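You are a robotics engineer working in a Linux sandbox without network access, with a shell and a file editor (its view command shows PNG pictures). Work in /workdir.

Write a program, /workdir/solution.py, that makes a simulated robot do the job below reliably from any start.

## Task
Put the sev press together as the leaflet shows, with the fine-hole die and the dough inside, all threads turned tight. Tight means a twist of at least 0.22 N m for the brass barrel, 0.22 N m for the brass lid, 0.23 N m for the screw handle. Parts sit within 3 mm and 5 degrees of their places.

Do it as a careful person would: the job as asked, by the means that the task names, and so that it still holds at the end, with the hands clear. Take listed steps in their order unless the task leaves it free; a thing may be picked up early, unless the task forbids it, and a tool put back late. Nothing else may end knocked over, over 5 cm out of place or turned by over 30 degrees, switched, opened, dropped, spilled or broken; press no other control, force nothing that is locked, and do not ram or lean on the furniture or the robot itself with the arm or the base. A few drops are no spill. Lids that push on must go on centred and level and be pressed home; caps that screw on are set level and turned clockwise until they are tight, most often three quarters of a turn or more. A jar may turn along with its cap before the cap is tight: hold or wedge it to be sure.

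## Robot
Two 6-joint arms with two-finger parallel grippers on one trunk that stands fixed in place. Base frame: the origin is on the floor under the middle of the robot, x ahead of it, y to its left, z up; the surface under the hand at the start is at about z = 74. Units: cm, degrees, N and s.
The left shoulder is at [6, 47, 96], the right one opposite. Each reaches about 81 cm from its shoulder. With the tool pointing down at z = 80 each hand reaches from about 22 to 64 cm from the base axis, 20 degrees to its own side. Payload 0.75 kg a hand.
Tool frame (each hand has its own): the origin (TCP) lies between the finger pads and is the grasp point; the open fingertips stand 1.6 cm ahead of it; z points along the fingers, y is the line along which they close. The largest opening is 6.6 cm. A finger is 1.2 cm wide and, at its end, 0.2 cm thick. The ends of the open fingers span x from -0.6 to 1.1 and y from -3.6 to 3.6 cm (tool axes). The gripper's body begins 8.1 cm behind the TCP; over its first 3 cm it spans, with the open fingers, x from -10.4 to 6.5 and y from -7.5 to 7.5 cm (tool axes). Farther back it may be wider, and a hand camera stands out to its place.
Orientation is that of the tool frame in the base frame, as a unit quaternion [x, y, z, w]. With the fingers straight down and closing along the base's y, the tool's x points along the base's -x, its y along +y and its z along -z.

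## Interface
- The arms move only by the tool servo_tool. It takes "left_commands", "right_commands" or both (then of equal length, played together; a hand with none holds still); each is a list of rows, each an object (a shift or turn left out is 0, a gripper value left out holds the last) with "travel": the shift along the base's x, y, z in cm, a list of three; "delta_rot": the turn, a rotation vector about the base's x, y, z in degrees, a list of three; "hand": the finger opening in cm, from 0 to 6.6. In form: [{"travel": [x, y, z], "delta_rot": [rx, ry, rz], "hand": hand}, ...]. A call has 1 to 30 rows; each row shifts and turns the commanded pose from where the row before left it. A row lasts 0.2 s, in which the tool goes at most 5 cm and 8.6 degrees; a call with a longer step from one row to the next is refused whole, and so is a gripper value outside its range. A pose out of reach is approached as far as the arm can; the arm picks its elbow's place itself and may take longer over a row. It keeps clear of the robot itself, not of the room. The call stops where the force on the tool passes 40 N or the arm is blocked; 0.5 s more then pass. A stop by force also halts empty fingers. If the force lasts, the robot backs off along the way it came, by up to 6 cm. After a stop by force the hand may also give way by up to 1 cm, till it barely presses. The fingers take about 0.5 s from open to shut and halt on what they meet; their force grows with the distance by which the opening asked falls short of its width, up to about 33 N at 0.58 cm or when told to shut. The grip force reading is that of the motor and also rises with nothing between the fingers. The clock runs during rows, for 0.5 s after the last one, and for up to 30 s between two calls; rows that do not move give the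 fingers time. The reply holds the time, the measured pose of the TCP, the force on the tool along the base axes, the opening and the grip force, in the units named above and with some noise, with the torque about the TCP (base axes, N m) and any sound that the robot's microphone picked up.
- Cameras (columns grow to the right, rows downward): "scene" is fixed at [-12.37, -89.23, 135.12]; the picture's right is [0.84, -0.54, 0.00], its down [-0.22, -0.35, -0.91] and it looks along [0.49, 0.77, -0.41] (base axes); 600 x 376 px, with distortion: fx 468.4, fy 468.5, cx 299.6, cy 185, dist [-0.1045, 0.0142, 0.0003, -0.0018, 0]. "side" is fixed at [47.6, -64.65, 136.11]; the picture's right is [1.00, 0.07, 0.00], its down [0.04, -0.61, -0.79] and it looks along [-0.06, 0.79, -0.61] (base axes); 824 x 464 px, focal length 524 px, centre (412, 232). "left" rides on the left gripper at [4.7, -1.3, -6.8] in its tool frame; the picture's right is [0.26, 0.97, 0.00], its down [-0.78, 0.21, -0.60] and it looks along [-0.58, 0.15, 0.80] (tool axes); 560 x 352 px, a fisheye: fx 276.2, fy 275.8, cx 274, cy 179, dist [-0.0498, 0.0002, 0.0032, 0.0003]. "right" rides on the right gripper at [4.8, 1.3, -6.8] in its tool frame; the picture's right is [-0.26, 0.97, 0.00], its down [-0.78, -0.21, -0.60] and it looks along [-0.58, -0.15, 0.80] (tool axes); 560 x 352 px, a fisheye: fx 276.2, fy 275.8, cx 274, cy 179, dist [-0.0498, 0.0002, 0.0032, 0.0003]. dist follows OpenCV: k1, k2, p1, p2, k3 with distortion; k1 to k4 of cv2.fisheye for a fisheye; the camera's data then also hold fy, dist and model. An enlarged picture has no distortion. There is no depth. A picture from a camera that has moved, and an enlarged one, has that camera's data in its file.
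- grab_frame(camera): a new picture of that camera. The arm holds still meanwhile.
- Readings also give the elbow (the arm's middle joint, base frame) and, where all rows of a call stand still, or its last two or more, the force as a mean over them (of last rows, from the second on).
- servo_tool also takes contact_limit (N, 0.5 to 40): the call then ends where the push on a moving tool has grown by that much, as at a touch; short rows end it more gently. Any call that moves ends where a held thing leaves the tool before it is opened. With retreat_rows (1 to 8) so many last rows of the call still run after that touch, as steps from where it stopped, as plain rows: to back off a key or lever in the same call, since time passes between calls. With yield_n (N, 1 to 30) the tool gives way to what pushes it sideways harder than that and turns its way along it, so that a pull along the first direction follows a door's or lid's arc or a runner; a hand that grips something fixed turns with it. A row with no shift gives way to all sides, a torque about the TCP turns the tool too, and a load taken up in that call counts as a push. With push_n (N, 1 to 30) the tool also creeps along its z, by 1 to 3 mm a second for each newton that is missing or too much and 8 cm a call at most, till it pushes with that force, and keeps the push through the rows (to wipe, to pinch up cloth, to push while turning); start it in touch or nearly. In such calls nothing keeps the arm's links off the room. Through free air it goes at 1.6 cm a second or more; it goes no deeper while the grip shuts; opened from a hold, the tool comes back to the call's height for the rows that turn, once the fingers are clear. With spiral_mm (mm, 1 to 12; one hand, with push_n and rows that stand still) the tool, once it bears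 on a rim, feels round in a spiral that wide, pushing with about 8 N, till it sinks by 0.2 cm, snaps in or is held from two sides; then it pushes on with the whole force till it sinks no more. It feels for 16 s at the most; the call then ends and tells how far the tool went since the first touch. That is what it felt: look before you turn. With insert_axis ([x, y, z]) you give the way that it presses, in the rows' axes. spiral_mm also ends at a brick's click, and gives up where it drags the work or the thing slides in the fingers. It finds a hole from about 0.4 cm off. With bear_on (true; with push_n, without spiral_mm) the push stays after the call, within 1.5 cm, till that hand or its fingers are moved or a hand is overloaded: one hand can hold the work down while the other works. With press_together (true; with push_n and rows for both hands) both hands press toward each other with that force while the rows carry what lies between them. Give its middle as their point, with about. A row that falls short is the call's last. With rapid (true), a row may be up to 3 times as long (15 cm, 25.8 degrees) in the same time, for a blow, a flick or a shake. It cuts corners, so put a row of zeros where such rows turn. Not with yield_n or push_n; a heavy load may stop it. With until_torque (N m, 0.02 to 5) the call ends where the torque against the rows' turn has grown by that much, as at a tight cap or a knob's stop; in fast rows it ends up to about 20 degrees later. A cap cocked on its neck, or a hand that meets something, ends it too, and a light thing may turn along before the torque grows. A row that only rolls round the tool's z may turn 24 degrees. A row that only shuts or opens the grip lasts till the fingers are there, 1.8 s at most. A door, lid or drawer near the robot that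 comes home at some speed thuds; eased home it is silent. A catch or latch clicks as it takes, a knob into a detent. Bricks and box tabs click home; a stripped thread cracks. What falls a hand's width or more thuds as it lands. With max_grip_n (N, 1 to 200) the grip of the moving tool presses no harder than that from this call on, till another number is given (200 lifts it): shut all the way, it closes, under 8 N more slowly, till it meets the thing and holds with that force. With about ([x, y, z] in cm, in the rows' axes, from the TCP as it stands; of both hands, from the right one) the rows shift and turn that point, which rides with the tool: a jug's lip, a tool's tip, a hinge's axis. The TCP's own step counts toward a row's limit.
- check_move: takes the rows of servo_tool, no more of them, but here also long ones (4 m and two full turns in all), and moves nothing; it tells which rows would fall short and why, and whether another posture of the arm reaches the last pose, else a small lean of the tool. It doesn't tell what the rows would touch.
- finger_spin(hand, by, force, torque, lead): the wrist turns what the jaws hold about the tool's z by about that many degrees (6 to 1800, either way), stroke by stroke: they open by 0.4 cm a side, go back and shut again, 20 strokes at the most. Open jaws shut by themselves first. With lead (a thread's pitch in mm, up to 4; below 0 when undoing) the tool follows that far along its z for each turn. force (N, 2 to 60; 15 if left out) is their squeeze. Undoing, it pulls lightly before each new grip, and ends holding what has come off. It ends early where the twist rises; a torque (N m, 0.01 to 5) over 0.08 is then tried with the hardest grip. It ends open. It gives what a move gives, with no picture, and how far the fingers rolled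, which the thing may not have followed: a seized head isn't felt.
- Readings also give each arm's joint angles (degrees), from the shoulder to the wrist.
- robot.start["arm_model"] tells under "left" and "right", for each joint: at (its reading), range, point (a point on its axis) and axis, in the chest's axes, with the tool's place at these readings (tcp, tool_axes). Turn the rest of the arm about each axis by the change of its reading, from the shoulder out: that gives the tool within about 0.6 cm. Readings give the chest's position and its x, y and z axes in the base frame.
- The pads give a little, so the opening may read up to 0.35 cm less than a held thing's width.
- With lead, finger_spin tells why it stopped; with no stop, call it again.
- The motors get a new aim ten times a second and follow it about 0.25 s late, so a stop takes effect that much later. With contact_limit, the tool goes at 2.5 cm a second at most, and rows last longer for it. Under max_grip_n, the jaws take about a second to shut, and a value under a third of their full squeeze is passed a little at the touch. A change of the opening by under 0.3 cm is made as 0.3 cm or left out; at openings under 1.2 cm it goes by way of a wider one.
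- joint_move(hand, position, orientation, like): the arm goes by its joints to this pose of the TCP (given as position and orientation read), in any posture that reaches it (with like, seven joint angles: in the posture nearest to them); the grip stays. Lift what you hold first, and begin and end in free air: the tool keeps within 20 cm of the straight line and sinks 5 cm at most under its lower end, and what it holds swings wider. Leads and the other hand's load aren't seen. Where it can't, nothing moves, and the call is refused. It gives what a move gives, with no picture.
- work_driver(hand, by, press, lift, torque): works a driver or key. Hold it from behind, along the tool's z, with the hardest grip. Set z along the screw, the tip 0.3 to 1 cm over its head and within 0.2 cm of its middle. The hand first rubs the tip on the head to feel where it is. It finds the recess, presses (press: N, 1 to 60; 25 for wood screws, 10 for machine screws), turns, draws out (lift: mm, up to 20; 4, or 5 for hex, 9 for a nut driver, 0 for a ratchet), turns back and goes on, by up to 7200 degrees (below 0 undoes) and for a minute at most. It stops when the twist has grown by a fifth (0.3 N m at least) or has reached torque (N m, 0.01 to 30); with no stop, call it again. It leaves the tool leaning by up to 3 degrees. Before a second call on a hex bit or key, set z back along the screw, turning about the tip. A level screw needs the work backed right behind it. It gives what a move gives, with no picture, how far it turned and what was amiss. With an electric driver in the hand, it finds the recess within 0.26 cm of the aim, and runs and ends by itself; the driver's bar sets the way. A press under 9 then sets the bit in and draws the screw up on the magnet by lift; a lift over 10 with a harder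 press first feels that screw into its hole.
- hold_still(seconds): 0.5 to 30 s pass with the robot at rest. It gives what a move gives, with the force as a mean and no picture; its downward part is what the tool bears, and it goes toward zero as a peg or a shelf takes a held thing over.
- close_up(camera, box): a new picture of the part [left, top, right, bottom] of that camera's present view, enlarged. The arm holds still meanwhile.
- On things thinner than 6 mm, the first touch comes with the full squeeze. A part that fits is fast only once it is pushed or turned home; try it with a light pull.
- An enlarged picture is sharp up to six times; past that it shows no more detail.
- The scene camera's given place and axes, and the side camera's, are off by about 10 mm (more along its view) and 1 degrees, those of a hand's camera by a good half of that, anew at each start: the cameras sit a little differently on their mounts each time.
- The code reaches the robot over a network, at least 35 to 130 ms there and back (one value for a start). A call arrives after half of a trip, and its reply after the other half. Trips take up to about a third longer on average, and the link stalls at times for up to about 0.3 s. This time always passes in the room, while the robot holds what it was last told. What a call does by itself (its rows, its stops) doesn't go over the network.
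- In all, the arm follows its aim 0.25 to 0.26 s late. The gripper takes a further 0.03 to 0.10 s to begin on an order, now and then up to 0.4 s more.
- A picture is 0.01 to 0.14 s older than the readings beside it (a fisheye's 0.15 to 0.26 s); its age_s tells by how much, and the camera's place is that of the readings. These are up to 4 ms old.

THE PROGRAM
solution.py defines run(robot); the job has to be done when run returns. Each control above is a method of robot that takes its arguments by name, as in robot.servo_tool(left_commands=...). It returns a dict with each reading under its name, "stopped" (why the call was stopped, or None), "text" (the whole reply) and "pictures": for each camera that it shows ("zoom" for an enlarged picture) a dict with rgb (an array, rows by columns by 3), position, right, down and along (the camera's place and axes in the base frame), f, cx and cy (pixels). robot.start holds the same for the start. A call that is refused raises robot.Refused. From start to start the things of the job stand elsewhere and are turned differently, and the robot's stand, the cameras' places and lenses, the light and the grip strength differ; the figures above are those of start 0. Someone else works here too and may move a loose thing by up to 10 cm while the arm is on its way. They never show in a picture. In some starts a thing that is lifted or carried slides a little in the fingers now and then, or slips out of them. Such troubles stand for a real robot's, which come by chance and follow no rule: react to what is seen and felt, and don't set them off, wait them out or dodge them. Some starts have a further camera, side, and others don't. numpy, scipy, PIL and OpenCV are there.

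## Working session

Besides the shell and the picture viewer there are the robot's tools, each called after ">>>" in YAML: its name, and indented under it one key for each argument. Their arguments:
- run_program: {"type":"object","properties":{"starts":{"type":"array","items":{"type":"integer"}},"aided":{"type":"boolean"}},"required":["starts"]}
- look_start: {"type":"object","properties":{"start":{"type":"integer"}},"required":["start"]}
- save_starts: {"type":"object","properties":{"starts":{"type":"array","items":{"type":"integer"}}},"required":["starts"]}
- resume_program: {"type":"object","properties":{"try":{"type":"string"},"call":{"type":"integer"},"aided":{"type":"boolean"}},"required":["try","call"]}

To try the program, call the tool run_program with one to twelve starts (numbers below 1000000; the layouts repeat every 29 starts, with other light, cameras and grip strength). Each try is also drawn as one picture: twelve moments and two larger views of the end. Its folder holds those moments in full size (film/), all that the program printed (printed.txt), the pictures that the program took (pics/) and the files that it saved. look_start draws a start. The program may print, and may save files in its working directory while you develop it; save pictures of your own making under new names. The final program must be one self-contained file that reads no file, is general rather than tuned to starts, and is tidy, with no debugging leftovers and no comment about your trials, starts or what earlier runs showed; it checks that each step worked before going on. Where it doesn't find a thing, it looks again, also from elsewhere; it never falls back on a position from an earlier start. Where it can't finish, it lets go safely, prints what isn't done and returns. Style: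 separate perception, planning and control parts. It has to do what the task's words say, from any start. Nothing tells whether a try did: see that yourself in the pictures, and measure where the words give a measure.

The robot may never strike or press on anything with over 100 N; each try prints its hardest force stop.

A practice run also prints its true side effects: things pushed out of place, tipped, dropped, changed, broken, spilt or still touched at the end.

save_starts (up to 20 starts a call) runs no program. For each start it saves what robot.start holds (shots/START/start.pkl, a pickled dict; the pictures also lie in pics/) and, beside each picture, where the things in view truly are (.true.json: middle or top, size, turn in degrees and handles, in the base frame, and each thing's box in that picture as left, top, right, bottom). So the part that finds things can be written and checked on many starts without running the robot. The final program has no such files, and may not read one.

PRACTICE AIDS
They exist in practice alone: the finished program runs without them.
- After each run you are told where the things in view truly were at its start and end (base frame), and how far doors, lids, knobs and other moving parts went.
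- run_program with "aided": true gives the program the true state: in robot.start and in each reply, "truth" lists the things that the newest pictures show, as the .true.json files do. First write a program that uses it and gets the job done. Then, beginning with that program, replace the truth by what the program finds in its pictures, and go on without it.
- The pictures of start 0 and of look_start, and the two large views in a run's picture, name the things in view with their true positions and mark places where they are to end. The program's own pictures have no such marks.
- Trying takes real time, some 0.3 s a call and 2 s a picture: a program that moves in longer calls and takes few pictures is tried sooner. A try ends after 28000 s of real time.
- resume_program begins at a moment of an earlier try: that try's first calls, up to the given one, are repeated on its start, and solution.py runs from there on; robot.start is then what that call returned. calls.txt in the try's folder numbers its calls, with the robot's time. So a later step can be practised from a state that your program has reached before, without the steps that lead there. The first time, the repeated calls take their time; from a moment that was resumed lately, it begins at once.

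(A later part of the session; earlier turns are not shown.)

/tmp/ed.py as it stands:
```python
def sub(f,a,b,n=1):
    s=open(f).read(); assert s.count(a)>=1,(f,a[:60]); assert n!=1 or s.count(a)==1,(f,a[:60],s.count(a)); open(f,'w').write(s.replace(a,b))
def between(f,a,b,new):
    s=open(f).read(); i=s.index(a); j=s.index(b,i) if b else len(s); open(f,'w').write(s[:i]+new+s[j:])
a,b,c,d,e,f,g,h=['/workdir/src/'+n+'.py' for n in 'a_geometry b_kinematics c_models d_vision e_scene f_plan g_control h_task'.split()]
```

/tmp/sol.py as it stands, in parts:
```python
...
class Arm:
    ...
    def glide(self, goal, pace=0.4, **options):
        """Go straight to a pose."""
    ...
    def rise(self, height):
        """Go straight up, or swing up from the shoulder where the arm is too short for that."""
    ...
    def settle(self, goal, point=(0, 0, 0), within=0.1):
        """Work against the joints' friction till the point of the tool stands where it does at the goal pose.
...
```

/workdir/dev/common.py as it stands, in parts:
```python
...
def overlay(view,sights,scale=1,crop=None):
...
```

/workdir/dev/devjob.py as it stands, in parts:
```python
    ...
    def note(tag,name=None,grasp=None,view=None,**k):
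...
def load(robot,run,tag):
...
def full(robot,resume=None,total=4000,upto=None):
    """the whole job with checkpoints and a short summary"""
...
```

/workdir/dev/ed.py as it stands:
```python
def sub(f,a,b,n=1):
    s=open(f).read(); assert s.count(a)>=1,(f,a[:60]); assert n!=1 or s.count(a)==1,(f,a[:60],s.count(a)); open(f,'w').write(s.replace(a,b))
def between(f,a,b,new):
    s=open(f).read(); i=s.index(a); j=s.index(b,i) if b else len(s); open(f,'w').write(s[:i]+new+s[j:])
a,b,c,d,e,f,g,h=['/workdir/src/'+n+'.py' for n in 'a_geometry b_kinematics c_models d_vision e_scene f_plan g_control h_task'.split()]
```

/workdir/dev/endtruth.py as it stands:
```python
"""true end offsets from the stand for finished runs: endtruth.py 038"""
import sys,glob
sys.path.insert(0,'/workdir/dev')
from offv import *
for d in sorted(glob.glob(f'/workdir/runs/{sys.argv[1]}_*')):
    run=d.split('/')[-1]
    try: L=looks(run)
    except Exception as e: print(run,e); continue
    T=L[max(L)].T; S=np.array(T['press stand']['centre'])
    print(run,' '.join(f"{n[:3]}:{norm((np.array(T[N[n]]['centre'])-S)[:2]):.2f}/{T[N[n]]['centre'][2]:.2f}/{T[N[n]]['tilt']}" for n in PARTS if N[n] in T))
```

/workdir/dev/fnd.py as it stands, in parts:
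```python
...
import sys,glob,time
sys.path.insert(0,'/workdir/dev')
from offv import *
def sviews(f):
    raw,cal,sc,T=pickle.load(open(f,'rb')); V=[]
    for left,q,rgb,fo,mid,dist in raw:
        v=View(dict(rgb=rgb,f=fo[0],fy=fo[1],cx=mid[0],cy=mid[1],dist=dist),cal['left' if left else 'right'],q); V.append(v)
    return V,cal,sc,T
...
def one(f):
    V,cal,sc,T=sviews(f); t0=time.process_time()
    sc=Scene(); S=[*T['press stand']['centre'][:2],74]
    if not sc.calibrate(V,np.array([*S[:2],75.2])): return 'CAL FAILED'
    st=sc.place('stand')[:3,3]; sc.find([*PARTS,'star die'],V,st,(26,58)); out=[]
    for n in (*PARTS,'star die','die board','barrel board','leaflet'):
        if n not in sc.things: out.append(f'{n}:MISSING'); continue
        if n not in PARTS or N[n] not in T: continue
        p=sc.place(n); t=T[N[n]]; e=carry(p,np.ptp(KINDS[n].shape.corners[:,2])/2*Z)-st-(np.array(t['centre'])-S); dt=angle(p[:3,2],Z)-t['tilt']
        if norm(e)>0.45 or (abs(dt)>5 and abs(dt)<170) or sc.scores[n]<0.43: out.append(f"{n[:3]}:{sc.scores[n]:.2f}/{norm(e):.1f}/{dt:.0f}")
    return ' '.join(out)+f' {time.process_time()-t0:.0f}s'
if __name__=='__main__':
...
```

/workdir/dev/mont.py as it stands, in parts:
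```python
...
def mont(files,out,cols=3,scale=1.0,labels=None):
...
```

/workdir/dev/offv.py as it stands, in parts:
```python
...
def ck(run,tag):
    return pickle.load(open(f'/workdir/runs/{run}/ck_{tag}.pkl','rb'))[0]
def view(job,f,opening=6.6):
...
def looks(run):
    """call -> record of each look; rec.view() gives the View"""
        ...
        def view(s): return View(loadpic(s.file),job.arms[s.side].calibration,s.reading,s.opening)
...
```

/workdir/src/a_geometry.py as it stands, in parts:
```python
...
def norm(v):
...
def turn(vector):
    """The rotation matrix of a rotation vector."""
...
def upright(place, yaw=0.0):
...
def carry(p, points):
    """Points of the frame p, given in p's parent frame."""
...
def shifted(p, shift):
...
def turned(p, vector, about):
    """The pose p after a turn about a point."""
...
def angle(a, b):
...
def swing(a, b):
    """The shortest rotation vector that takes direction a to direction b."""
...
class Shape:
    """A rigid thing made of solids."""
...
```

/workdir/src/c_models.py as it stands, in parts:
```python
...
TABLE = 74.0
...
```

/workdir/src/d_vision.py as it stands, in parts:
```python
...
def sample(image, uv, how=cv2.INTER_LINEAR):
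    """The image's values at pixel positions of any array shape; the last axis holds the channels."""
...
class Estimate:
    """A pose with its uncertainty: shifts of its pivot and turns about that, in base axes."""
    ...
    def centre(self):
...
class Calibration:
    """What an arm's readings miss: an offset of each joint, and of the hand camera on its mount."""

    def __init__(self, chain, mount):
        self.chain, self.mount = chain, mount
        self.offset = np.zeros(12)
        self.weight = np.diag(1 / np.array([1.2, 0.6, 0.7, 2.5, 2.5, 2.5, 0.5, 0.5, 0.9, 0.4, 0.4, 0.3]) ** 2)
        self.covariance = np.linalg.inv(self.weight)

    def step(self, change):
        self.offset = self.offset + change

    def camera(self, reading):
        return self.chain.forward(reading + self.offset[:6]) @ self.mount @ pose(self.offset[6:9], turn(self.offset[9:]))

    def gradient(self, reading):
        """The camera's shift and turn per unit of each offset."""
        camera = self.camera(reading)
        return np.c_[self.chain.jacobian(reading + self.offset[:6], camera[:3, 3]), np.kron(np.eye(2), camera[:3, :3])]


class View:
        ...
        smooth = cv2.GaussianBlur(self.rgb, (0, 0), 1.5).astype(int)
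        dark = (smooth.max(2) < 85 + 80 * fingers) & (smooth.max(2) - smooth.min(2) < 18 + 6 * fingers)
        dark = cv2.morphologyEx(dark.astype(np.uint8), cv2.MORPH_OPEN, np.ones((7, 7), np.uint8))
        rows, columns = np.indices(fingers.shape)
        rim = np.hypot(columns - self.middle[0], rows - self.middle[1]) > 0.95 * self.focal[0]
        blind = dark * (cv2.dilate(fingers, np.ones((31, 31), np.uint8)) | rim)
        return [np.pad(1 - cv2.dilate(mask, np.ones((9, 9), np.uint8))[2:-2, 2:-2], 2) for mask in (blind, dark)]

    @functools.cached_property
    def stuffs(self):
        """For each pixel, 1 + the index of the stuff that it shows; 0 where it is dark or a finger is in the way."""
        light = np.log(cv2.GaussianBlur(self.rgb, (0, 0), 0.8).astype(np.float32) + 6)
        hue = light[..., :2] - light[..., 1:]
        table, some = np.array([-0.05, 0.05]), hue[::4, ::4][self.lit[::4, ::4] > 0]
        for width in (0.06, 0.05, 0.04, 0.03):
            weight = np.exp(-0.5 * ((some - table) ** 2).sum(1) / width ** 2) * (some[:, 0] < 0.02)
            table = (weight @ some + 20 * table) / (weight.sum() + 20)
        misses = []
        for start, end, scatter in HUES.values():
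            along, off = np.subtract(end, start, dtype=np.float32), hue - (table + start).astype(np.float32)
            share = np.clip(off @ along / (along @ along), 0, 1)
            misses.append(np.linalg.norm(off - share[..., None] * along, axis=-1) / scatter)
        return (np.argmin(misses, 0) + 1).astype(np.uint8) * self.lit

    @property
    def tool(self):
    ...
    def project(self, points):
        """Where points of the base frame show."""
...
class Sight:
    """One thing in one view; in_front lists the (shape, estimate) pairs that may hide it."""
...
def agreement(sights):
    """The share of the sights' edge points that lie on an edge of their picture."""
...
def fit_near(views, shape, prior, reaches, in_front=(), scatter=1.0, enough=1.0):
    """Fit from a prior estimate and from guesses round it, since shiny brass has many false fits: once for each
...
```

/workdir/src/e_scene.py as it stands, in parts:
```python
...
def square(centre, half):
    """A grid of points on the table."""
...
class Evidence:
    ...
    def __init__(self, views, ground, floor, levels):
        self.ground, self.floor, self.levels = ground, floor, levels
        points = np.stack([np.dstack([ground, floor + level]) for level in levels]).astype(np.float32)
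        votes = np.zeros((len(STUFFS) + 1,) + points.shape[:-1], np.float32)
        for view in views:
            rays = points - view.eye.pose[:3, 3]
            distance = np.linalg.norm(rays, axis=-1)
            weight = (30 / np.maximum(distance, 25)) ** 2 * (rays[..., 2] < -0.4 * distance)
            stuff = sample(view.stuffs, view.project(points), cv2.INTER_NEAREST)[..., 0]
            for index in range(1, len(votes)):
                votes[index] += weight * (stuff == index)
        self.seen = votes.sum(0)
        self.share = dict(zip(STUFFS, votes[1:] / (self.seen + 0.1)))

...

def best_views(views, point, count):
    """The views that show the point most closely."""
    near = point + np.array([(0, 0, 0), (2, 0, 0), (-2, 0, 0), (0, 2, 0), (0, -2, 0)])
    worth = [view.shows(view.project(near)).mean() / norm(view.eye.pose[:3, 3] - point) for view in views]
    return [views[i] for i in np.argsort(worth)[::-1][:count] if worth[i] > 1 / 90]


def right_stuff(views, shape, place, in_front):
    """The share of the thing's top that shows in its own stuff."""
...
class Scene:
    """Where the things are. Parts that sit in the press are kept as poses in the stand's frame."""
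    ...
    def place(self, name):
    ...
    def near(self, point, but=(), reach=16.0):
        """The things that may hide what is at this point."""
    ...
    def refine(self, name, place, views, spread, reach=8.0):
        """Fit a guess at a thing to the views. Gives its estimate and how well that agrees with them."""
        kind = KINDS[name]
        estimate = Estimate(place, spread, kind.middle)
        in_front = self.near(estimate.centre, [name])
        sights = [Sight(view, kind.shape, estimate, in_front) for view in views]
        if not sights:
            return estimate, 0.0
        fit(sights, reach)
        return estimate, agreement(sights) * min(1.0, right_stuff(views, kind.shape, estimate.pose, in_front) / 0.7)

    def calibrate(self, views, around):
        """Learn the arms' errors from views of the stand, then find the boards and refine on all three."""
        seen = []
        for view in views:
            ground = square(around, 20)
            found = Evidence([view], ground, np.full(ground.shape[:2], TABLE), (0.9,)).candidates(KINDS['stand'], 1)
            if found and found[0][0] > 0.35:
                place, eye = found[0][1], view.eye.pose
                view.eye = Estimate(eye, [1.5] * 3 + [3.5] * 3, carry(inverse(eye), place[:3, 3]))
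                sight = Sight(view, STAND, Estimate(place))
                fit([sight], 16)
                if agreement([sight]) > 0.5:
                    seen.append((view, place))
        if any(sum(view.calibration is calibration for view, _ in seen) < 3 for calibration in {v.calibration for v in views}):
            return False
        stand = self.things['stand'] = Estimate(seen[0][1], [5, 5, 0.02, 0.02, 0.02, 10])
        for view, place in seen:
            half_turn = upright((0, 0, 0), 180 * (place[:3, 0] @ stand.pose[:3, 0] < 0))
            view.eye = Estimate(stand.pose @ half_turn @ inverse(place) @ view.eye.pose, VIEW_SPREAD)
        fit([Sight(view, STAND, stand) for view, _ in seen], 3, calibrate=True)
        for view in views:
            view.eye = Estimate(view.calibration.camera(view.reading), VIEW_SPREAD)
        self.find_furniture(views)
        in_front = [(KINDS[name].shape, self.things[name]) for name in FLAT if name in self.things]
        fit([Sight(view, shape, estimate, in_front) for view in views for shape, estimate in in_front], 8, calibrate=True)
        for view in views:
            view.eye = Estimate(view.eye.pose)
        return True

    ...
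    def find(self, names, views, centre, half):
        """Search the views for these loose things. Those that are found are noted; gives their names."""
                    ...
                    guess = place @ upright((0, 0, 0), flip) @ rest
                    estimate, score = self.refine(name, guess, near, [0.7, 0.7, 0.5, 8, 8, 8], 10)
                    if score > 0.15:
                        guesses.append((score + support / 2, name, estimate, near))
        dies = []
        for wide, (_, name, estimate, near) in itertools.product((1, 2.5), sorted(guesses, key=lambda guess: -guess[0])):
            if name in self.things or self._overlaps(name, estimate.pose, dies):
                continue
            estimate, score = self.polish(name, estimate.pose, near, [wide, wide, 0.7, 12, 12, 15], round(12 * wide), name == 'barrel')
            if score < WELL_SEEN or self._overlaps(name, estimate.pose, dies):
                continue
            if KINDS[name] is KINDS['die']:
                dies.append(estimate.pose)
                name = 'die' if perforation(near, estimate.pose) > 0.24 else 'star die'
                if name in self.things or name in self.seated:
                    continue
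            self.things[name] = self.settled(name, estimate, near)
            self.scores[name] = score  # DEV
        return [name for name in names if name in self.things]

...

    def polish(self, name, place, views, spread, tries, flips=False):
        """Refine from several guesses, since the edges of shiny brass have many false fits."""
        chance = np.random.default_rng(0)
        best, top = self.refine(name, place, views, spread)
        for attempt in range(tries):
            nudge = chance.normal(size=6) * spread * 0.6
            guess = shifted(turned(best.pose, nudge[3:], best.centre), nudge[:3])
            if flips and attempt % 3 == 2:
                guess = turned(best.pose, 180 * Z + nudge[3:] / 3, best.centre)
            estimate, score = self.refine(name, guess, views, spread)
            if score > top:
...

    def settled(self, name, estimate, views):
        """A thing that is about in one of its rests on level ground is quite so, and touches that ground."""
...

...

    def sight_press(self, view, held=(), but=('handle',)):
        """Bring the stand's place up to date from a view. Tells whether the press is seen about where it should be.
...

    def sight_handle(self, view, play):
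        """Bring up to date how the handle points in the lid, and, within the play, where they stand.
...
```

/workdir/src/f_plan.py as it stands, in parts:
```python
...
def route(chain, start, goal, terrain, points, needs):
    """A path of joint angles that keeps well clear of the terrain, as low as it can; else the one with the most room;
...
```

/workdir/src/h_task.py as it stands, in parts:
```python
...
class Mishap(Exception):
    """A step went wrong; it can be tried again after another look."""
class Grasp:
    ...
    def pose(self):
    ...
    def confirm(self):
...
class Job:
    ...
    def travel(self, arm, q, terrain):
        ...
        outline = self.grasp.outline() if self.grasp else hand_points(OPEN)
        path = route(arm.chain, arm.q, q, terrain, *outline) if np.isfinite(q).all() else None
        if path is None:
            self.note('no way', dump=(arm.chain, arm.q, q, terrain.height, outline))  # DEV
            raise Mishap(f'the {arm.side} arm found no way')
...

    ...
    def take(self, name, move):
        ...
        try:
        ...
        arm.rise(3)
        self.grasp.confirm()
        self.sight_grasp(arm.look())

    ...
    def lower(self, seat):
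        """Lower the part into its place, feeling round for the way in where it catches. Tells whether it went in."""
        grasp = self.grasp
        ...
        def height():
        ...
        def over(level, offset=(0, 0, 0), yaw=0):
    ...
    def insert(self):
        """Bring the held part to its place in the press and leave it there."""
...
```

```bash
cd /workdir && python - <<'E'
import sys; sys.path.insert(0,'/workdir/dev')
from ed import *
sub(d,'''    """What an arm's readings miss: an offset of each joint, and of the hand camera on its mount."""
''','''    """What an arm's readings miss: an offset of each joint, and of the hand camera on its mount.
    Also the hue in which that camera sees the table."""
''')
sub(d,'''        self.covariance = np.linalg.inv(self.weight)

    def step(self, change):
        self.offset''','''        self.table_hue = np.array([-0.08, 0.06])

    def step(self, change):
        self.offset''')
between(d,"    @functools.cached_property\n    def stuffs","        misses = []",'''    @functools.cached_property
    def hue(self):
        light = np.log(cv2.GaussianBlur(self.rgb, (0, 0), 0.8).astype(np.float32) + 6)
        return light[..., :2] - light[..., 1:]

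    @functools.cached_property
    def stuffs(self):
        """For each pixel, 1 + the index of the stuff that it shows; 0 where it is dark or a finger is in the way."""
''')
sub(d,"hue - (table + start).astype(np.float32)","self.hue - (self.calibration.table_hue + start).astype(np.float32)")
sub(e,'''def best_views(''','''def table_hue(views, centre):
    """The hue of the table round a point, where it is the least red of the common stuffs."""
    ground = square(centre, (16, 40))[::2, ::2].reshape(-1, 2)
    pixels = [np.clip(view.project(np.c_[ground, np.full(len(ground), TABLE)]), -9, 9999) for view in views]
    hues = np.vstack([sample(view.hue, uv[sample(view.lit, uv)[:, 0] > 0]) for view, uv in zip(views, pixels)])
    hue = np.median(hues[hues[:, 0] <= np.percentile(hues[:, 0], 25)], 0)
    return np.median(hues[np.linalg.norm(hues - hue, axis=1) < 0.06], 0)


def best_views(''')
sub(e,'''        for view in views:
            view.eye = Estimate(view.calibration.camera(view.reading), VIEW_SPREAD)
        self.find_furniture''','''        for view in views:
            view.eye = Estimate(view.calibration.camera(view.reading), VIEW_SPREAD)
            del view.stuffs
        for calibration in calibrations:
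            calibration.table_hue = table_hue([view for view in views if view.calibration is calibration], stand.centre)
        self.find_furniture''')
sub(e,'''        if any(sum(view.calibration is calibration for view, _ in seen) < 3 for calibration in {v.calibration for v in views}):''','''        calibrations = {view.calibration for view in views}
        if any(sum(view.calibration is calibration for view, _ in seen) < 3 for calibration in calibrations):''')
sub('dev/fnd.py',"    raw,cal,sc,T=pickle.load(open(f,'rb')); V=[]\n","    raw,cal,sc,T=pickle.load(open(f,'rb')); V=[]\n    for c in cal.values(): c.__dict__.setdefault('table_hue',np.array([-0.08,0.06]))\n")
sub('dev/fnd.py',"return ' '.join(out)+","return ' '.join(out)+' '+str(np.r_[cal['left'].table_hue,cal['right'].table_hue])+")
sub('dev/offv.py',"    return pickle.load(open(f'/workdir/runs/{run}/ck_{tag}.pkl','rb'))[0]","    job=pickle.load(open(f'/workdir/runs/{run}/ck_{tag}.pkl','rb'))[0]\n    for a in job.arms.values(): a.calibration.__dict__.setdefault('table_hue',np.array([-0.08,0.06]))\n    return job")
E
grep -n "covariance" src/*.py | grep -v "^src/d_vision.py:\(3[5-9]\|4[0-9]\)" | cut -c1-150
export OMP_NUM_THREADS=1 OPENBLAS_NUM_THREADS=1; (timeout 560 python dev/fnd.py 0 2 > /tmp/f0.txt 2>&1 & timeout 560 python dev/fnd.py 1 2 > /tmp/f1.txt 2>&1; wait); sort /tmp/f0.txt /tmp/f1.txt
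```

```text
src/d_vision.py:248:    covariance = np.linalg.inv(matrix)
src/d_vision.py:250:        estimate.covariance = covariance[np.ix_(span, span)]
src/d_vision.py:265:        estimate = Estimate(prior.guess, prior.covariance, prior.pivot)
src/d_vision.py:266:        estimate.step(scatter * min(count, 1) * chance.multivariate_normal(np.zeros(6), prior.covariance))
032_start0  [-0.1   0.09 -0.09  0.06] 21s
032_start14  [-0.05  0.09 -0.09  0.07] 22s
032_start19  [-0.09  0.02 -0.09  0.03] 21s
032_start2 die:0.61/0.5/0 [-0.02  0.11 -0.04  0.07] 21s
032_start25 die:0.53/1.2/10 [-0.09  0.05 -0.1   0.06] 22s
032_start9 bar:0.53/0.7/1 [-0.07  0.02 -0.08  0.01] 21s
037_start0  [-0.1   0.09 -0.09  0.06] 19s
037_start14 die:0.54/0.5/10 [-0.05  0.09 -0.09  0.07] 20s
037_start2  [-0.02  0.11 -0.04  0.07] 21s
037_start25  [-0.09  0.05 -0.1   0.06] 22s
037_start8 handle:MISSING [-0.05  0.08 -0.09  0.07] 26s
037_start9 bar:0.54/0.6/1 [-0.07  0.03 -0.08  0.01] 21s
038_start1  [-0.07  0.01 -0.1  -0.01] 22s
038_start11  [-0.05  0.08 -0.17 -0.02] 21s
038_start12 die:0.54/0.8/-17 han:0.51/0.4/-5 [-0.14  0.01 -0.1   0.04] 21s
038_start3 bar:0.41/0.0/0 [-0.04  0.11 -0.01  0.13] 24s
038_start7  [-0.13  0.04 -0.14  0.04] 20s
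038_start8 handle:MISSING [-0.05  0.08 -0.09  0.07] 27s
```

```bash
cd /workdir && cat > dev/t3.py <<'E'
import sys,glob,copy
sys.path.insert(0,'/workdir/dev')
from offv import *
k=int(sys.argv[1])
for d in sorted(glob.glob(f'/workdir/runs/03[78]_*'))[k::2]:
    run=d.split('/')[-1]
    try: L=looks(run)
    except Exception as e: continue
    out=run[4:]
    lines=[l.split() for l in open(d+'/log.txt')]
    for i,w in enumerate(lines):
        if w[1]!='check' or lines[i+1][1]!='at': continue
        r=L[int(w[0])]; name=w[3]; v=r.view(); sc=r.scene; kind=KINDS[name]
        prior = Estimate(sc.place(name), [0.5, 0.5, 0.3, 4, 4, 3], kind.middle); inf=sc.near(prior.centre,[name])
        e,s=fit_near([v],kind.shape,prior,(8,16)*8,inf)
        e2=sc.settled(name,e,[v]); S=Sight(v,kind.shape,Estimate(e2.pose,[1e-3]*6),inf); fit([S],3); s2=agreement([S])
        # in-hand z offset seen afterwards
        h=[x for x in lines[i:i+5] if x[1]=='held']; dz=''
        if h:
            g=[c for c in L if c>int(h[0][0]) and L[c].grasp]
            if g and L[g[0]].grasp[0]==name:
                G=L[g[0]].grasp; dd=G[1]@G[2].tool; m=carry(dd,G[2].pinch)-G[2].pinch; dz='(%.1f)'%(v.tool[:3,:3]@m)[2]
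        if s-s2>0.03 or abs(e.centre[2]-e2.centre[2])>0.25: out+=f" {name[:3]}:{s:.2f}>{s2:.2f} dz{e.centre[2]-e2.centre[2]:.2f}{dz}"
    print(out,flush=True)
E
export OMP_NUM_THREADS=1 OPENBLAS_NUM_THREADS=1; timeout 500 python dev/t3.py 0 & timeout 500 python dev/t3.py 1; wait
```

```text
start14 yok:0.55>0.49 dz0.12(0.0) bar:0.55>0.46 dz0.04(0.1) pis:0.72>0.53 dz0.11(0.0)
start0 dis:0.50>0.46 dz-0.10(-0.3) yok:0.58>0.55 dz-0.04 yok:0.59>0.55 dz-0.14(-0.0) pis:0.76>0.59 dz0.18(0.2)
start2 yok:0.61>0.57 dz-0.05(0.0) pis:0.74>0.60 dz0.11(0.0) lid:0.68>0.62 dz-0.02(0.1)
start25 bar:0.58>0.52 dz0.05(0.1) pis:0.70>0.57 dz0.15(0.0) pis:0.67>0.56 dz0.08(0.1) han:0.62>0.57 dz0.16(0.0)
start8 dis:0.65>0.47 dz-0.04(0.2) yok:0.58>0.54 dz-0.08(-0.1) die:0.56>0.49 dz-0.10(0.0) bar:0.57>0.48 dz0.15(0.1)
start9 yok:0.64>0.57 dz-0.05 pis:0.72>0.60 dz0.12(0.1) lid:0.71>0.68 dz0.03(0.2) han:0.71>0.64 dz0.21(-0.1) han:0.65>0.53 dz0.02(0.2)
start1 dou:0.86>0.75 dz-0.06(-0.1) pis:0.71>0.58 dz0.10(0.2) lid:0.70>0.63 dz0.02(0.1)
start11 yok:0.54>0.50 dz-0.07(0.1) dou:0.85>0.79 dz-0.06(0.0) pis:0.71>0.46 dz0.17(0.1) lid:0.68>0.63 dz0.03(0.2) han:0.62>0.55 dz0.16(0.0)
start12 yok:0.60>0.57 dz0.00(0.2) bar:0.58>0.52 dz0.06(0.1) dou:0.88>0.82 dz-0.08(-0.4) pis:0.73>0.61 dz0.13(0.0) han:0.75>0.55 dz0.27
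start8 yok:0.59>0.53 dz-0.07(-0.1) die:0.61>0.56 dz-0.04(0.1) bar:0.56>0.50 dz0.07(0.0) dou:0.79>0.74 dz-0.03(-0.0) pis:0.78>0.70 dz0.09(0.1) lid:0.58>0.54 dz0.03(0.1) han:0.58>0.47 dz0.25(0.0) han:0.58>0.45 dz-0.02(-0.0)
start7 die:0.56>0.45 dz-0.14(0.1) bar:0.52>0.36 dz0.39(0.0) pis:0.75>0.47 dz0.21(0.3) lid:0.72>0.67 dz0.05(0.2) han:0.67>0.43 dz0.04(0.1)
```

```bash
cd /workdir && python - <<'E'
import sys; sys.path.insert(0,'/workdir/dev')
from ed import *
between(e,"    def settled(","    def sight_press",'''    def settled(self, name, estimate, score, views):
        """A thing that is about in one of its rests on level ground is quite so, and touches that ground,
        unless the views speak clearly against it."""
        kind, place = KINDS[name], estimate.pose
        ups = np.array([place[:3, :3] @ turn(spin * Z) @ rest[2, :3]
                        for rest, _ in kind.rests for spin in range(0, 360, 2 if kind.is_round else 180)])
        level = turned(place, swing(ups[ups[:, 2].argmax()], Z), carry(place, kind.middle))
        skin = carry(level, kind.shape.skin)
        floor = self.floor(skin[skin[:, 2] < skin[:, 2].min() + 0.2, :2])
        drop = skin[:, 2].min() - round(floor.mean())
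        moved = np.abs(skin[:, 2] - drop - carry(place, kind.shape.skin)[:, 2]).max()
        if moved > (0.4 if np.ptp(floor) else 1.0):
            return estimate
        lean = 0.1 if abs(level[2, 2]) > 0.99 else 1.5
        prior = Estimate(shifted(level, -drop * Z), [0.3, 0.3, 0.05, lean, lean, 3], kind.middle)
        resting, agrees = fit_near(views, kind.shape, prior, (4, 8) * 2, self.near(prior.centre, [name]), 0.5)
        return resting if moved < 0.3 or agrees > score - 0.08 else estimate

    def check(self, name, view):
        """Bring a loose thing's place up to date from a close view. Gives how well it is seen about there."""
        kind = KINDS[name]
        prior = Estimate(self.place(name), [0.5, 0.5, 0.3, 4, 4, 3], kind.middle)
        in_front = self.near(prior.centre, [name])
        estimate, score = fit_near([view], kind.shape, prior, (8, 16) * 12, in_front)
        if score < 0.5:
            wide, better = fit_near([view], kind.shape, Estimate(prior.pose, [1.2, 1.2, 0.4, 7, 7, 9], kind.middle), (16, 32) * 20, in_front)
            if better > max(0.5, score + 0.08):
                estimate, score = wide, better
        if score > WELL_SEEN:
            self.things[name] = self.settled(name, estimate, score, [view])
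        return score

''')
sub(e,"self.settled(name, estimate, near)","self.settled(name, estimate, score, near)")
sub(d,'''    covariance = np.linalg.inv(matrix)
    for estimate, span in spans.items():
        estimate.covariance = covariance[np.ix_(span, span)]
''','')
E
cat > dev/t3.py <<'E'
import sys,glob,copy
sys.path.insert(0,'/workdir/dev')
from fnd import *
from mont import mont
ims=[]
for run,name in (('038_start12','die'),('038_start8','handle'),('038_start3','barrel')):
    V,cal,sc,T=sviews(sorted(glob.glob(f'/workdir/runs/{run}/views*'))[0])
    sc=Scene(); S=[*T['press stand']['centre'][:2],74]; sc.calibrate(V,np.array([*S[:2],75.2]))
    st=sc.place('stand')[:3,3]; t=np.array(T[N[name]]['centre'])-S+st
    sc.find([*PARTS,'star die'],V,st,(26,58)); near=best_views(V,t,6); kind=KINDS[name]; H=np.ptp(kind.shape.corners[:,2])/2
    print(name,T[N[name]],t,sc.scores.get(name))
    p=sc.place(name) if name in sc.things else ck(run,'dish').scene.place(name)
    p=shifted(p,t-carry(p,H*Z)); inf=sc.near(t,[name])
    e,s=fit_near(near,kind.shape,Estimate(p,[.3,.3,.3,12,12,12],H*Z),(6,10)*15,inf); print('%.2f'%s,e.centre-t,angle(e.pose[:3,2],Z),right_stuff(near,kind.shape,e.pose,inf),[round(norm(v.eye.pose[:3,3]-t)) for v in near])
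    for v in near[:6]:
        im=overlay(v,[Sight(v,kind.shape,e,inf)],3); u=(3*v.project(t)).astype(int); R=110 if name=='die' else 200
        im=np.pad(im,((R,R),(R,R),(0,0)))[u[1]:u[1]+2*R,u[0]:u[0]+2*R]; ims.append(cv2.resize(im,(240,240),interpolation=cv2.INTER_AREA))
mont(ims,'/tmp/m.jpg',6)
E
timeout 500 python dev/t3.py
```

```text
die {'name': 'fine-hole die', 'centre': [28.8, 37.5, 75.4], 'size': [5.0, 5.0, 1.4], 'yaw': -174.0, 'tilt': 17, 'foot_top_z': [73.9, 76.9]} [29.18 37.59 75.46] 0.5407250037045394
0.67 [-0.17  0.1  -0.11] 19.23611756779776 0.9170616113744076 [29, 30, 39, 35, 45, 39]
handle {'name': 'screw handle', 'centre': [29.1, -19.7, 75.5], 'size': [10.0, 2.4, 7.8], 'yaw': -119.0, 'tilt': 95, 'foot_top_z': [73.7, 77.3]} [ 28.95 -19.78  75.55] None
0.56 [-0.24  0.02 -0.1 ] 95.19730938845332 0.510548523206751 [28, 30, 34, 36, 53]
barrel {'name': 'brass barrel', 'centre': [31.7, -2.4, 77.0], 'size': [6.4, 6.4, 8.6], 'yaw': 172.0, 'tilt': 93, 'foot_top_z': [72.8, 81.2]} [31.74 -2.22 77.04] 0.41028709670168156
0.61 [0.   0.07 0.17] 93.48843929484097 0.691696113074205 [24, 27, 30, 36, 37, 40]
```

View /tmp/m.jpg

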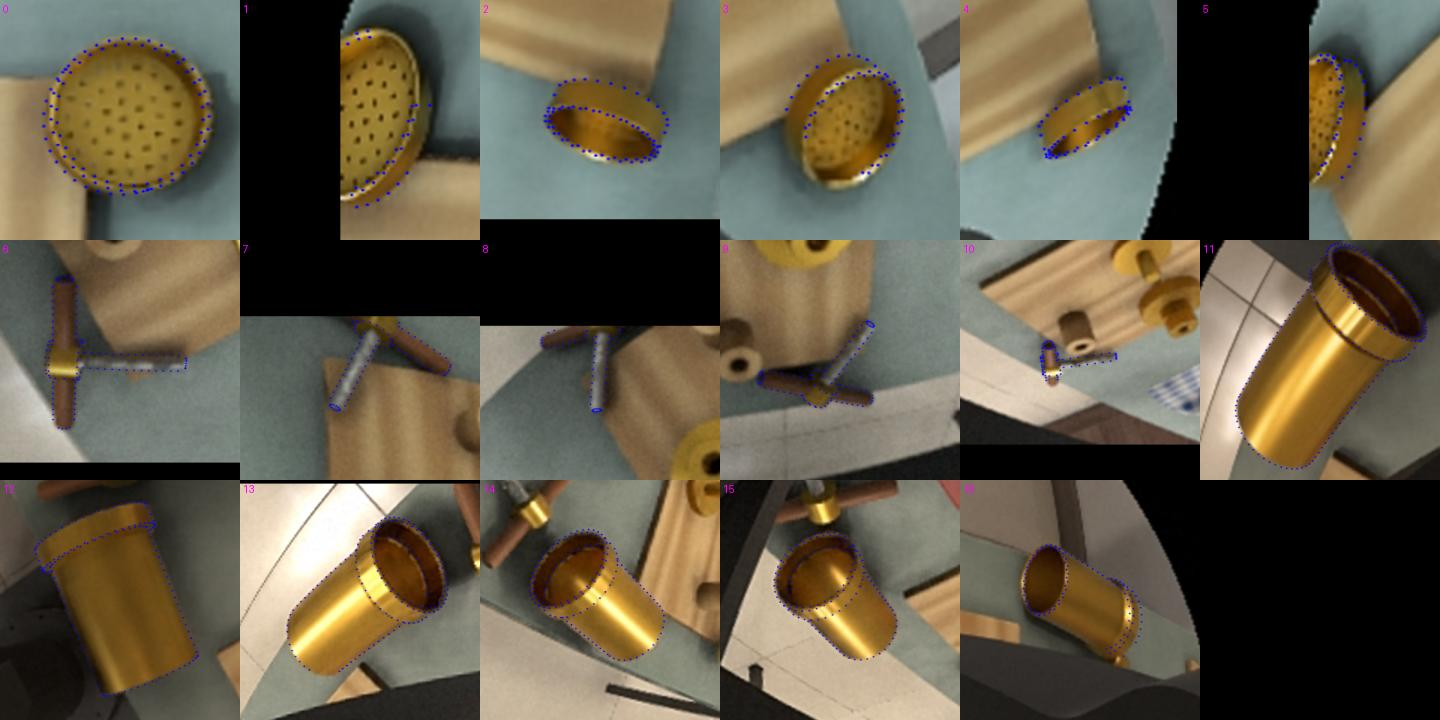

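```bash
cd /workdir && python - <<'E'
import sys; sys.path.insert(0,'/workdir/dev')
from ed import *
between(e,"    def polish(","    def settled(",'''    def polish(self, name, place, views, wide):
        """Refine again and again from guesses round the best fit so far, since shiny brass has many false fits."""
        chance, spread = np.random.default_rng(0), np.array([1, 1, 0.7, 12, 12, 15])
        best, top = self.refine(name, place, views, spread)
        for attempt in range(42):
            if attempt == 18 and top < 0.25:
                break
            nudge = chance.normal(size=6) * spread * np.array([(0.6 * wide,) * 2 + (0.6,) * 4, (0.3,) * 3 + (1,) * 3, (0.3,) * 6])[attempt % 3]
            if name == 'barrel' and attempt % 6 == 2:
                nudge[3:] = 180 * Z + nudge[3:]
            guess = shifted(turned(best.pose, nudge[3:], best.centre), nudge[:3])
            estimate, score = self.refine(name, guess, views, spread)
            if score > top:
                best, top = estimate, score
        return best, top

''')
sub(e,"self.polish(name, estimate.pose, near, [wide, wide, 0.7, 12, 12, 15], round(12 * wide), name == 'barrel')","self.polish(name, estimate.pose, near, wide)")
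sub(e,"in_front) / 0.7)","in_front) / 0.6)")
E
export OMP_NUM_THREADS=1 OPENBLAS_NUM_THREADS=1; (timeout 560 python dev/fnd.py 0 2 > /tmp/f0.txt 2>&1 & timeout 560 python dev/fnd.py 1 2 > /tmp/f1.txt 2>&1; wait); sort /tmp/f0.txt /tmp/f1.txt | sed 's/\[.*\]//'
```

```text
032_start0   36s
032_start14   37s
032_start19   37s
032_start2 die:0.63/0.9/18  35s
032_start25   36s
032_start9 bar:0.62/0.7/1  35s
037_start0   35s
037_start14   36s
037_start2   34s
037_start25   36s
037_start8   36s
037_start9 bar:0.64/0.6/1  35s
038_start1   37s
038_start11   35s
038_start12 han:0.60/0.4/-5  35s
038_start3 bar:0.41/0.3/-12  39s
038_start7   27s
038_start8   28s
```

```bash
cd /workdir && python - <<'E'
import sys; sys.path.insert(0,'/workdir/dev')
from ed import *
sub(e,'''            if name == 'barrel' and attempt % 6 == 2:
                nudge[3:] = 180 * Z + nudge[3:]
            guess = shifted(turned(best.pose, nudge[3:], best.centre), nudge[:3])
''','''            guess = shifted(turned(best.pose, nudge[3:], best.centre), nudge[:3])
            if name == 'barrel' and attempt % 6 == 2:
                guess = turned(guess, 180 * guess[:3, 0], best.centre + nudge[:3])
''')
E
export OMP_NUM_THREADS=1 OPENBLAS_NUM_THREADS=1; timeout 560 python dev/fnd.py 0 1 038_start3 & 
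cat > dev/t3.py <<'E'
import sys,glob,copy
sys.path.insert(0,'/workdir/dev')
from fnd import *
from mont import mont
ims=[]
for run,name in (('032_start2','die'),('037_start9','barrel')):
    V,cal,sc,T=sviews(sorted(glob.glob(f'/workdir/runs/{run}/views*'))[0])
    sc=Scene(); S=[*T['press stand']['centre'][:2],74]; sc.calibrate(V,np.array([*S[:2],75.2]))
    st=sc.place('stand')[:3,3]; t=np.array(T[N[name]]['centre'])-S+st
    sc.find([*PARTS,'star die'],V,st,(26,58)); near=best_views(V,t,6); kind=KINDS[name]; H=np.ptp(kind.shape.corners[:,2])/2
    print(name,T[N[name]],t,sc.scores.get(name))
    e=sc.things[name]; inf=sc.near(t,[name]); print(carry(e.pose,H*Z)-t,[round(norm(v.eye.pose[:3,3]-t)) for v in near])
    for v in near[:6]:
        im=overlay(v,[Sight(v,kind.shape,e,inf)],3); u=(3*v.project(t)).astype(int); R=110 if name=='die' else 200
        im=np.pad(im,((R,R),(R,R),(0,0)))[u[1]:u[1]+2*R,u[0]:u[0]+2*R]; ims.append(cv2.resize(im,(240,240),interpolation=cv2.INTER_AREA))
mont(ims,'/tmp/m.jpg',6)
E
timeout 500 python dev/t3.py; wait
```

```text
038_start3  [-0.04  0.11 -0.01  0.13] 32s
die {'name': 'fine-hole die', 'centre': [29.3, 39.6, 74.7], 'size': [5.0, 5.0, 1.4], 'yaw': -139.0, 'tilt': 0, 'foot_top_z': [74.0, 75.4]} [29.43 39.61 74.74] 0.6288685915739733
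[ 0.28  0.44 -0.72] [29, 38, 71]
barrel {'name': 'brass barrel', 'centre': [57.0, -47.9, 77.0], 'size': [6.4, 6.4, 8.6], 'yaw': 102.0, 'tilt': 93, 'foot_top_z': [72.3, 81.8]} [ 57.5  -47.48  77.05] 0.6360881379506663
[ 0.6   0.03 -0.06] [30, 36, 37, 57, 63, 65]
```

View /tmp/m.jpg

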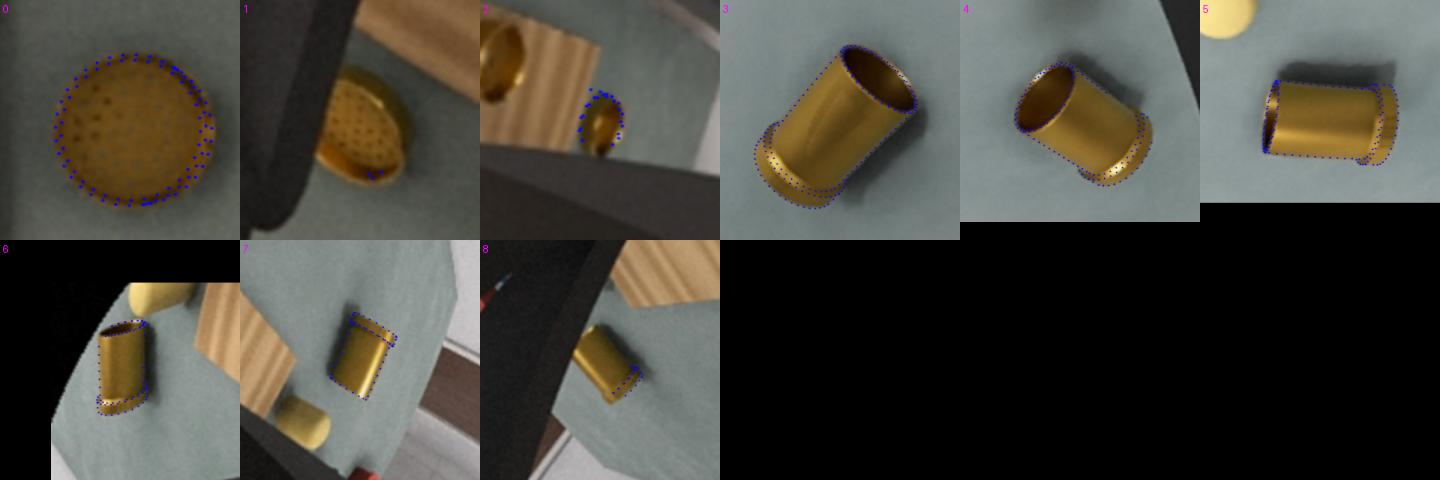

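```bash
cd /workdir && python - <<'E'
import sys; sys.path.insert(0,'/workdir/dev')
from ed import *
sub(e,'''        return estimate, agreement(sights) * min(1.0, right_stuff(views, kind.shape, estimate.pose, in_front) / 0.6)
''','''        skin = carry(estimate.pose, kind.shape.skin)
        sunk = max(np.percentile(self.floor(skin[:, :2]) - skin[:, 2], 95) - 0.2, 0) * (name not in FLAT)
        return estimate, agreement(sights) * min(1.0, right_stuff(views, kind.shape, estimate.pose, in_front) / 0.6) - 0.15 * sunk
''')
sub(h,'''        path = route(arm.chain, arm.q, q, terrain, *outline) if np.isfinite(q).all() else None
        if path is None:
''','''        if not np.isfinite(q).all():
            raise Mishap(f'the {arm.side} arm does not reach there')
        path = route(arm.chain, arm.q, q, terrain, *outline)
        if path is None and (arm.rise(3) if self.grasp else arm.glide(arm.tool @ pose(-4 * Z), 0.3)):
            self.note('backed off')  # DEV
            path = route(arm.chain, arm.q, q, terrain, *outline)
        if path is None:
''')
sub(h,'''        grasp.confirm()
        return height() < part.release + min(''','''        if part.release > 2 and height() < part.release + 0.35:
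            arm.settle(over(part.release - 0.1), grasp.foot, 0.06)
        grasp.confirm()
        return height() < part.release + min(''')
sub(h,'''"""Lower the part into its place, feeling round for the way in where it catches. Tells whether it went in."""''','''"""Lower the part into its place, feeling round for the way in where it catches; one that has to fall
        the rest of the way is centred once more. Tells whether it went in."""''')
E
cat > dev/t3.py <<'E'
import sys,glob,copy
sys.path.insert(0,'/workdir/dev')
from offv import *
for d in sorted(glob.glob(f'/workdir/runs/038_*')):
    run=d.split('/')[-1]
    try: L=looks(run)
    except Exception as e: continue
    cal=ck(run,'dish').arms; out=[]
    import fnd
    V,c,sc,T=fnd.sviews(sorted(glob.glob(d+'/views*'))[0])
    for s in cal: L[max(L)].job.arms[s].calibration.table_hue=table_hue([v for v in V if v.calibration is c[s]],np.array(T['press stand']['centre']))
    for w in [l.split() for l in open(d+'/log.txt')]:
        if w[1]=='slip' and len(out)<6:
            r=L[int(w[0])]; v=r.view(); sc=r.scene; sc.sight_handle(v,0.6); o=[]
            for yaw in (0,45):
                x=np.r_[np.linspace(-4.6,-1.8,15),np.linspace(1.8,4.6,15)]
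                st=sample(v.stuffs,v.project(carry(sc.place('handle')@upright((0,0,0),yaw),np.c_[x,0*x,0*x+BAR_Z])),cv2.INTER_NEAREST)[:,0]
                o.append(f"{(st==7).sum()}/{(st>0).sum()}")
            out.append('|'.join(o))
    print(run,*out)
E
export OMP_NUM_THREADS=1 OPENBLAS_NUM_THREADS=1; timeout 560 python dev/fnd.py 0 1 032_start2 038_start12 037_start25 037_start14 038_start8 & timeout 500 python dev/t3.py; wait
```

```text
038_start1 26/30|0/30 2/30|0/30 20/30|0/25 4/30|0/30 3/30|0/30 21/30|0/24
038_start11 30/30|0/23 30/30|0/27 30/30|0/27 30/30|0/25 30/30|0/23 30/30|3/28
038_start12 3/30|0/30 29/30|0/25 2/30|0/30 27/30|0/24 3/30|0/30 28/30|0/25
038_start7 30/30|0/30 15/30|0/23 30/30|0/27 30/30|0/30 15/30|0/22 30/30|2/26
038_start8 30/30|1/23 15/30|0/23 30/30|0/29 16/30|0/28 30/30|0/28 30/30|0/30
032_start2  [-0.02  0.11 -0.04  0.07] 29s
037_start14  [-0.05  0.09 -0.09  0.07] 25s
037_start25  [-0.09  0.05 -0.1   0.06] 23s
038_start12 han:0.60/0.4/-5 [-0.14  0.01 -0.1   0.04] 24s
038_start8  [-0.05  0.08 -0.09  0.07] 23s
```

```bash
cd /workdir && cat > dev/t3.py <<'E'
import sys,glob,copy
sys.path.insert(0,'/workdir/dev')
from offv import *
for d in sorted(glob.glob(f'/workdir/runs/038_*')):
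    run=d.split('/')[-1]
    try: L=looks(run)
    except Exception as e: continue
    out=[]
    for w in [l.split() for l in open(d+'/log.txt')]:
        if (w[1]=='slip' or w[1]=='screwed' and w[3]=='handle') and len(out)<10:
            r=L[int(w[0])]; v=r.view(); sc=r.scene; sc.sight_handle(v,0.6); o=[]
            for yaw in (0,25,45,70):
                e,s=fit_near([v],Shape(HANDLE.solids[2]),Estimate(sc.place('handle')@upright((0,0,0),yaw),[.05,.05,.1,.3,.3,1],BAR_Z*Z),(4,),[(Shape(HANDLE.solids[1]),Estimate(sc.place('handle')))])
                o.append(s)
            out.append(f'{o[0]:.2f}|{max(o[1:]):.2f}')
    print(run,*out)
E
export OMP_NUM_THREADS=1 OPENBLAS_NUM_THREADS=1; timeout 500 python dev/t3.py
```

```text
038_start1 0.72|0.17 0.67|0.19 0.61|0.17 0.83|0.15 0.57|0.14 0.58|0.17 0.69|0.24 0.65|0.21 0.63|0.26 0.70|0.17
038_start11 0.70|0.18 0.61|0.17 0.65|0.11 0.71|0.16 0.66|0.14 0.66|0.27 0.65|0.12 0.71|0.19 0.67|0.17 0.64|0.20
038_start12 0.75|0.18 0.78|0.20 0.49|0.12 0.64|0.22 0.68|0.19 0.75|0.14 0.49|0.15 0.70|0.36 0.68|0.25 0.80|0.15
038_start7 0.57|0.23 0.60|0.13 0.64|0.14 0.59|0.10 0.50|0.17 0.63|0.15 0.60|0.18 0.58|0.11 0.59|0.12 0.56|0.14
038_start8 0.67|0.21 0.65|0.12 0.59|0.09 0.68|0.11 0.58|0.17 0.67|0.17 0.65|0.12 0.69|0.11 0.59|0.20 0.66|0.22
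```

```bash
cd /workdir && python - <<'E'
import sys; sys.path.insert(0,'/workdir/dev')
from ed import *
between(e,"        for wide, spin, tries in ((play, 18, 15)","        self.scores['bar']",'''        (_, hub, bar), found = map(Shape, HANDLE.solids), []
        for wide, spin, tries in ((play, 18, 15), (2.2 * play, 15, 60), (play, 60, 40)):
            rough, _ = fit_near([view], shape, Estimate(place, [wide, wide, 0.2, 0.3, 0.3, spin], BAR_Z * Z), (12, 24, 32) * tries, enough=0.6)
            fine, whole = fit_near([view], shape, Estimate(rough.pose, [play / 2, play / 2, 0.15, 0.3, 0.3, 4], BAR_Z * Z), (8, 12) * 3)
            _, ends = fit_near([view], bar, Estimate(fine.pose, [0.05, 0.05, 0.1, 0.3, 0.3, 1], BAR_Z * Z), (4,), [(hub, fine)])
            found.append((min(whole, ends + 0.04), fine))
            if found[-1][0] > 0.48:
                break
        score, estimate = max(found, key=lambda one: one[0])
''')
E
cat > dev/t3.py <<'E'
import sys,glob,copy
sys.path.insert(0,'/workdir/dev')
from offv import *
L=looks('038_start12'); out=[]
for w in [l.split() for l in open('/workdir/runs/038_start12/log.txt')]:
    if w[1]=='slip' and len(out)<8:
        r=L[int(w[0])]; v=r.view(); sc=r.scene; sc.seated['handle']=sc.seated['handle']@upright((0,0,0),50); s=sc.sight_handle(v,0.6); out.append(f"{s:.0f}({sc.scores['bar']:.2f})")
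print(*out)
E
timeout 500 python dev/t3.py
```

```text
-48(0.80) -50(0.70) -48(0.80) -50(0.73) -48(0.81) -50(0.71) -48(0.81) -50(0.73)
```

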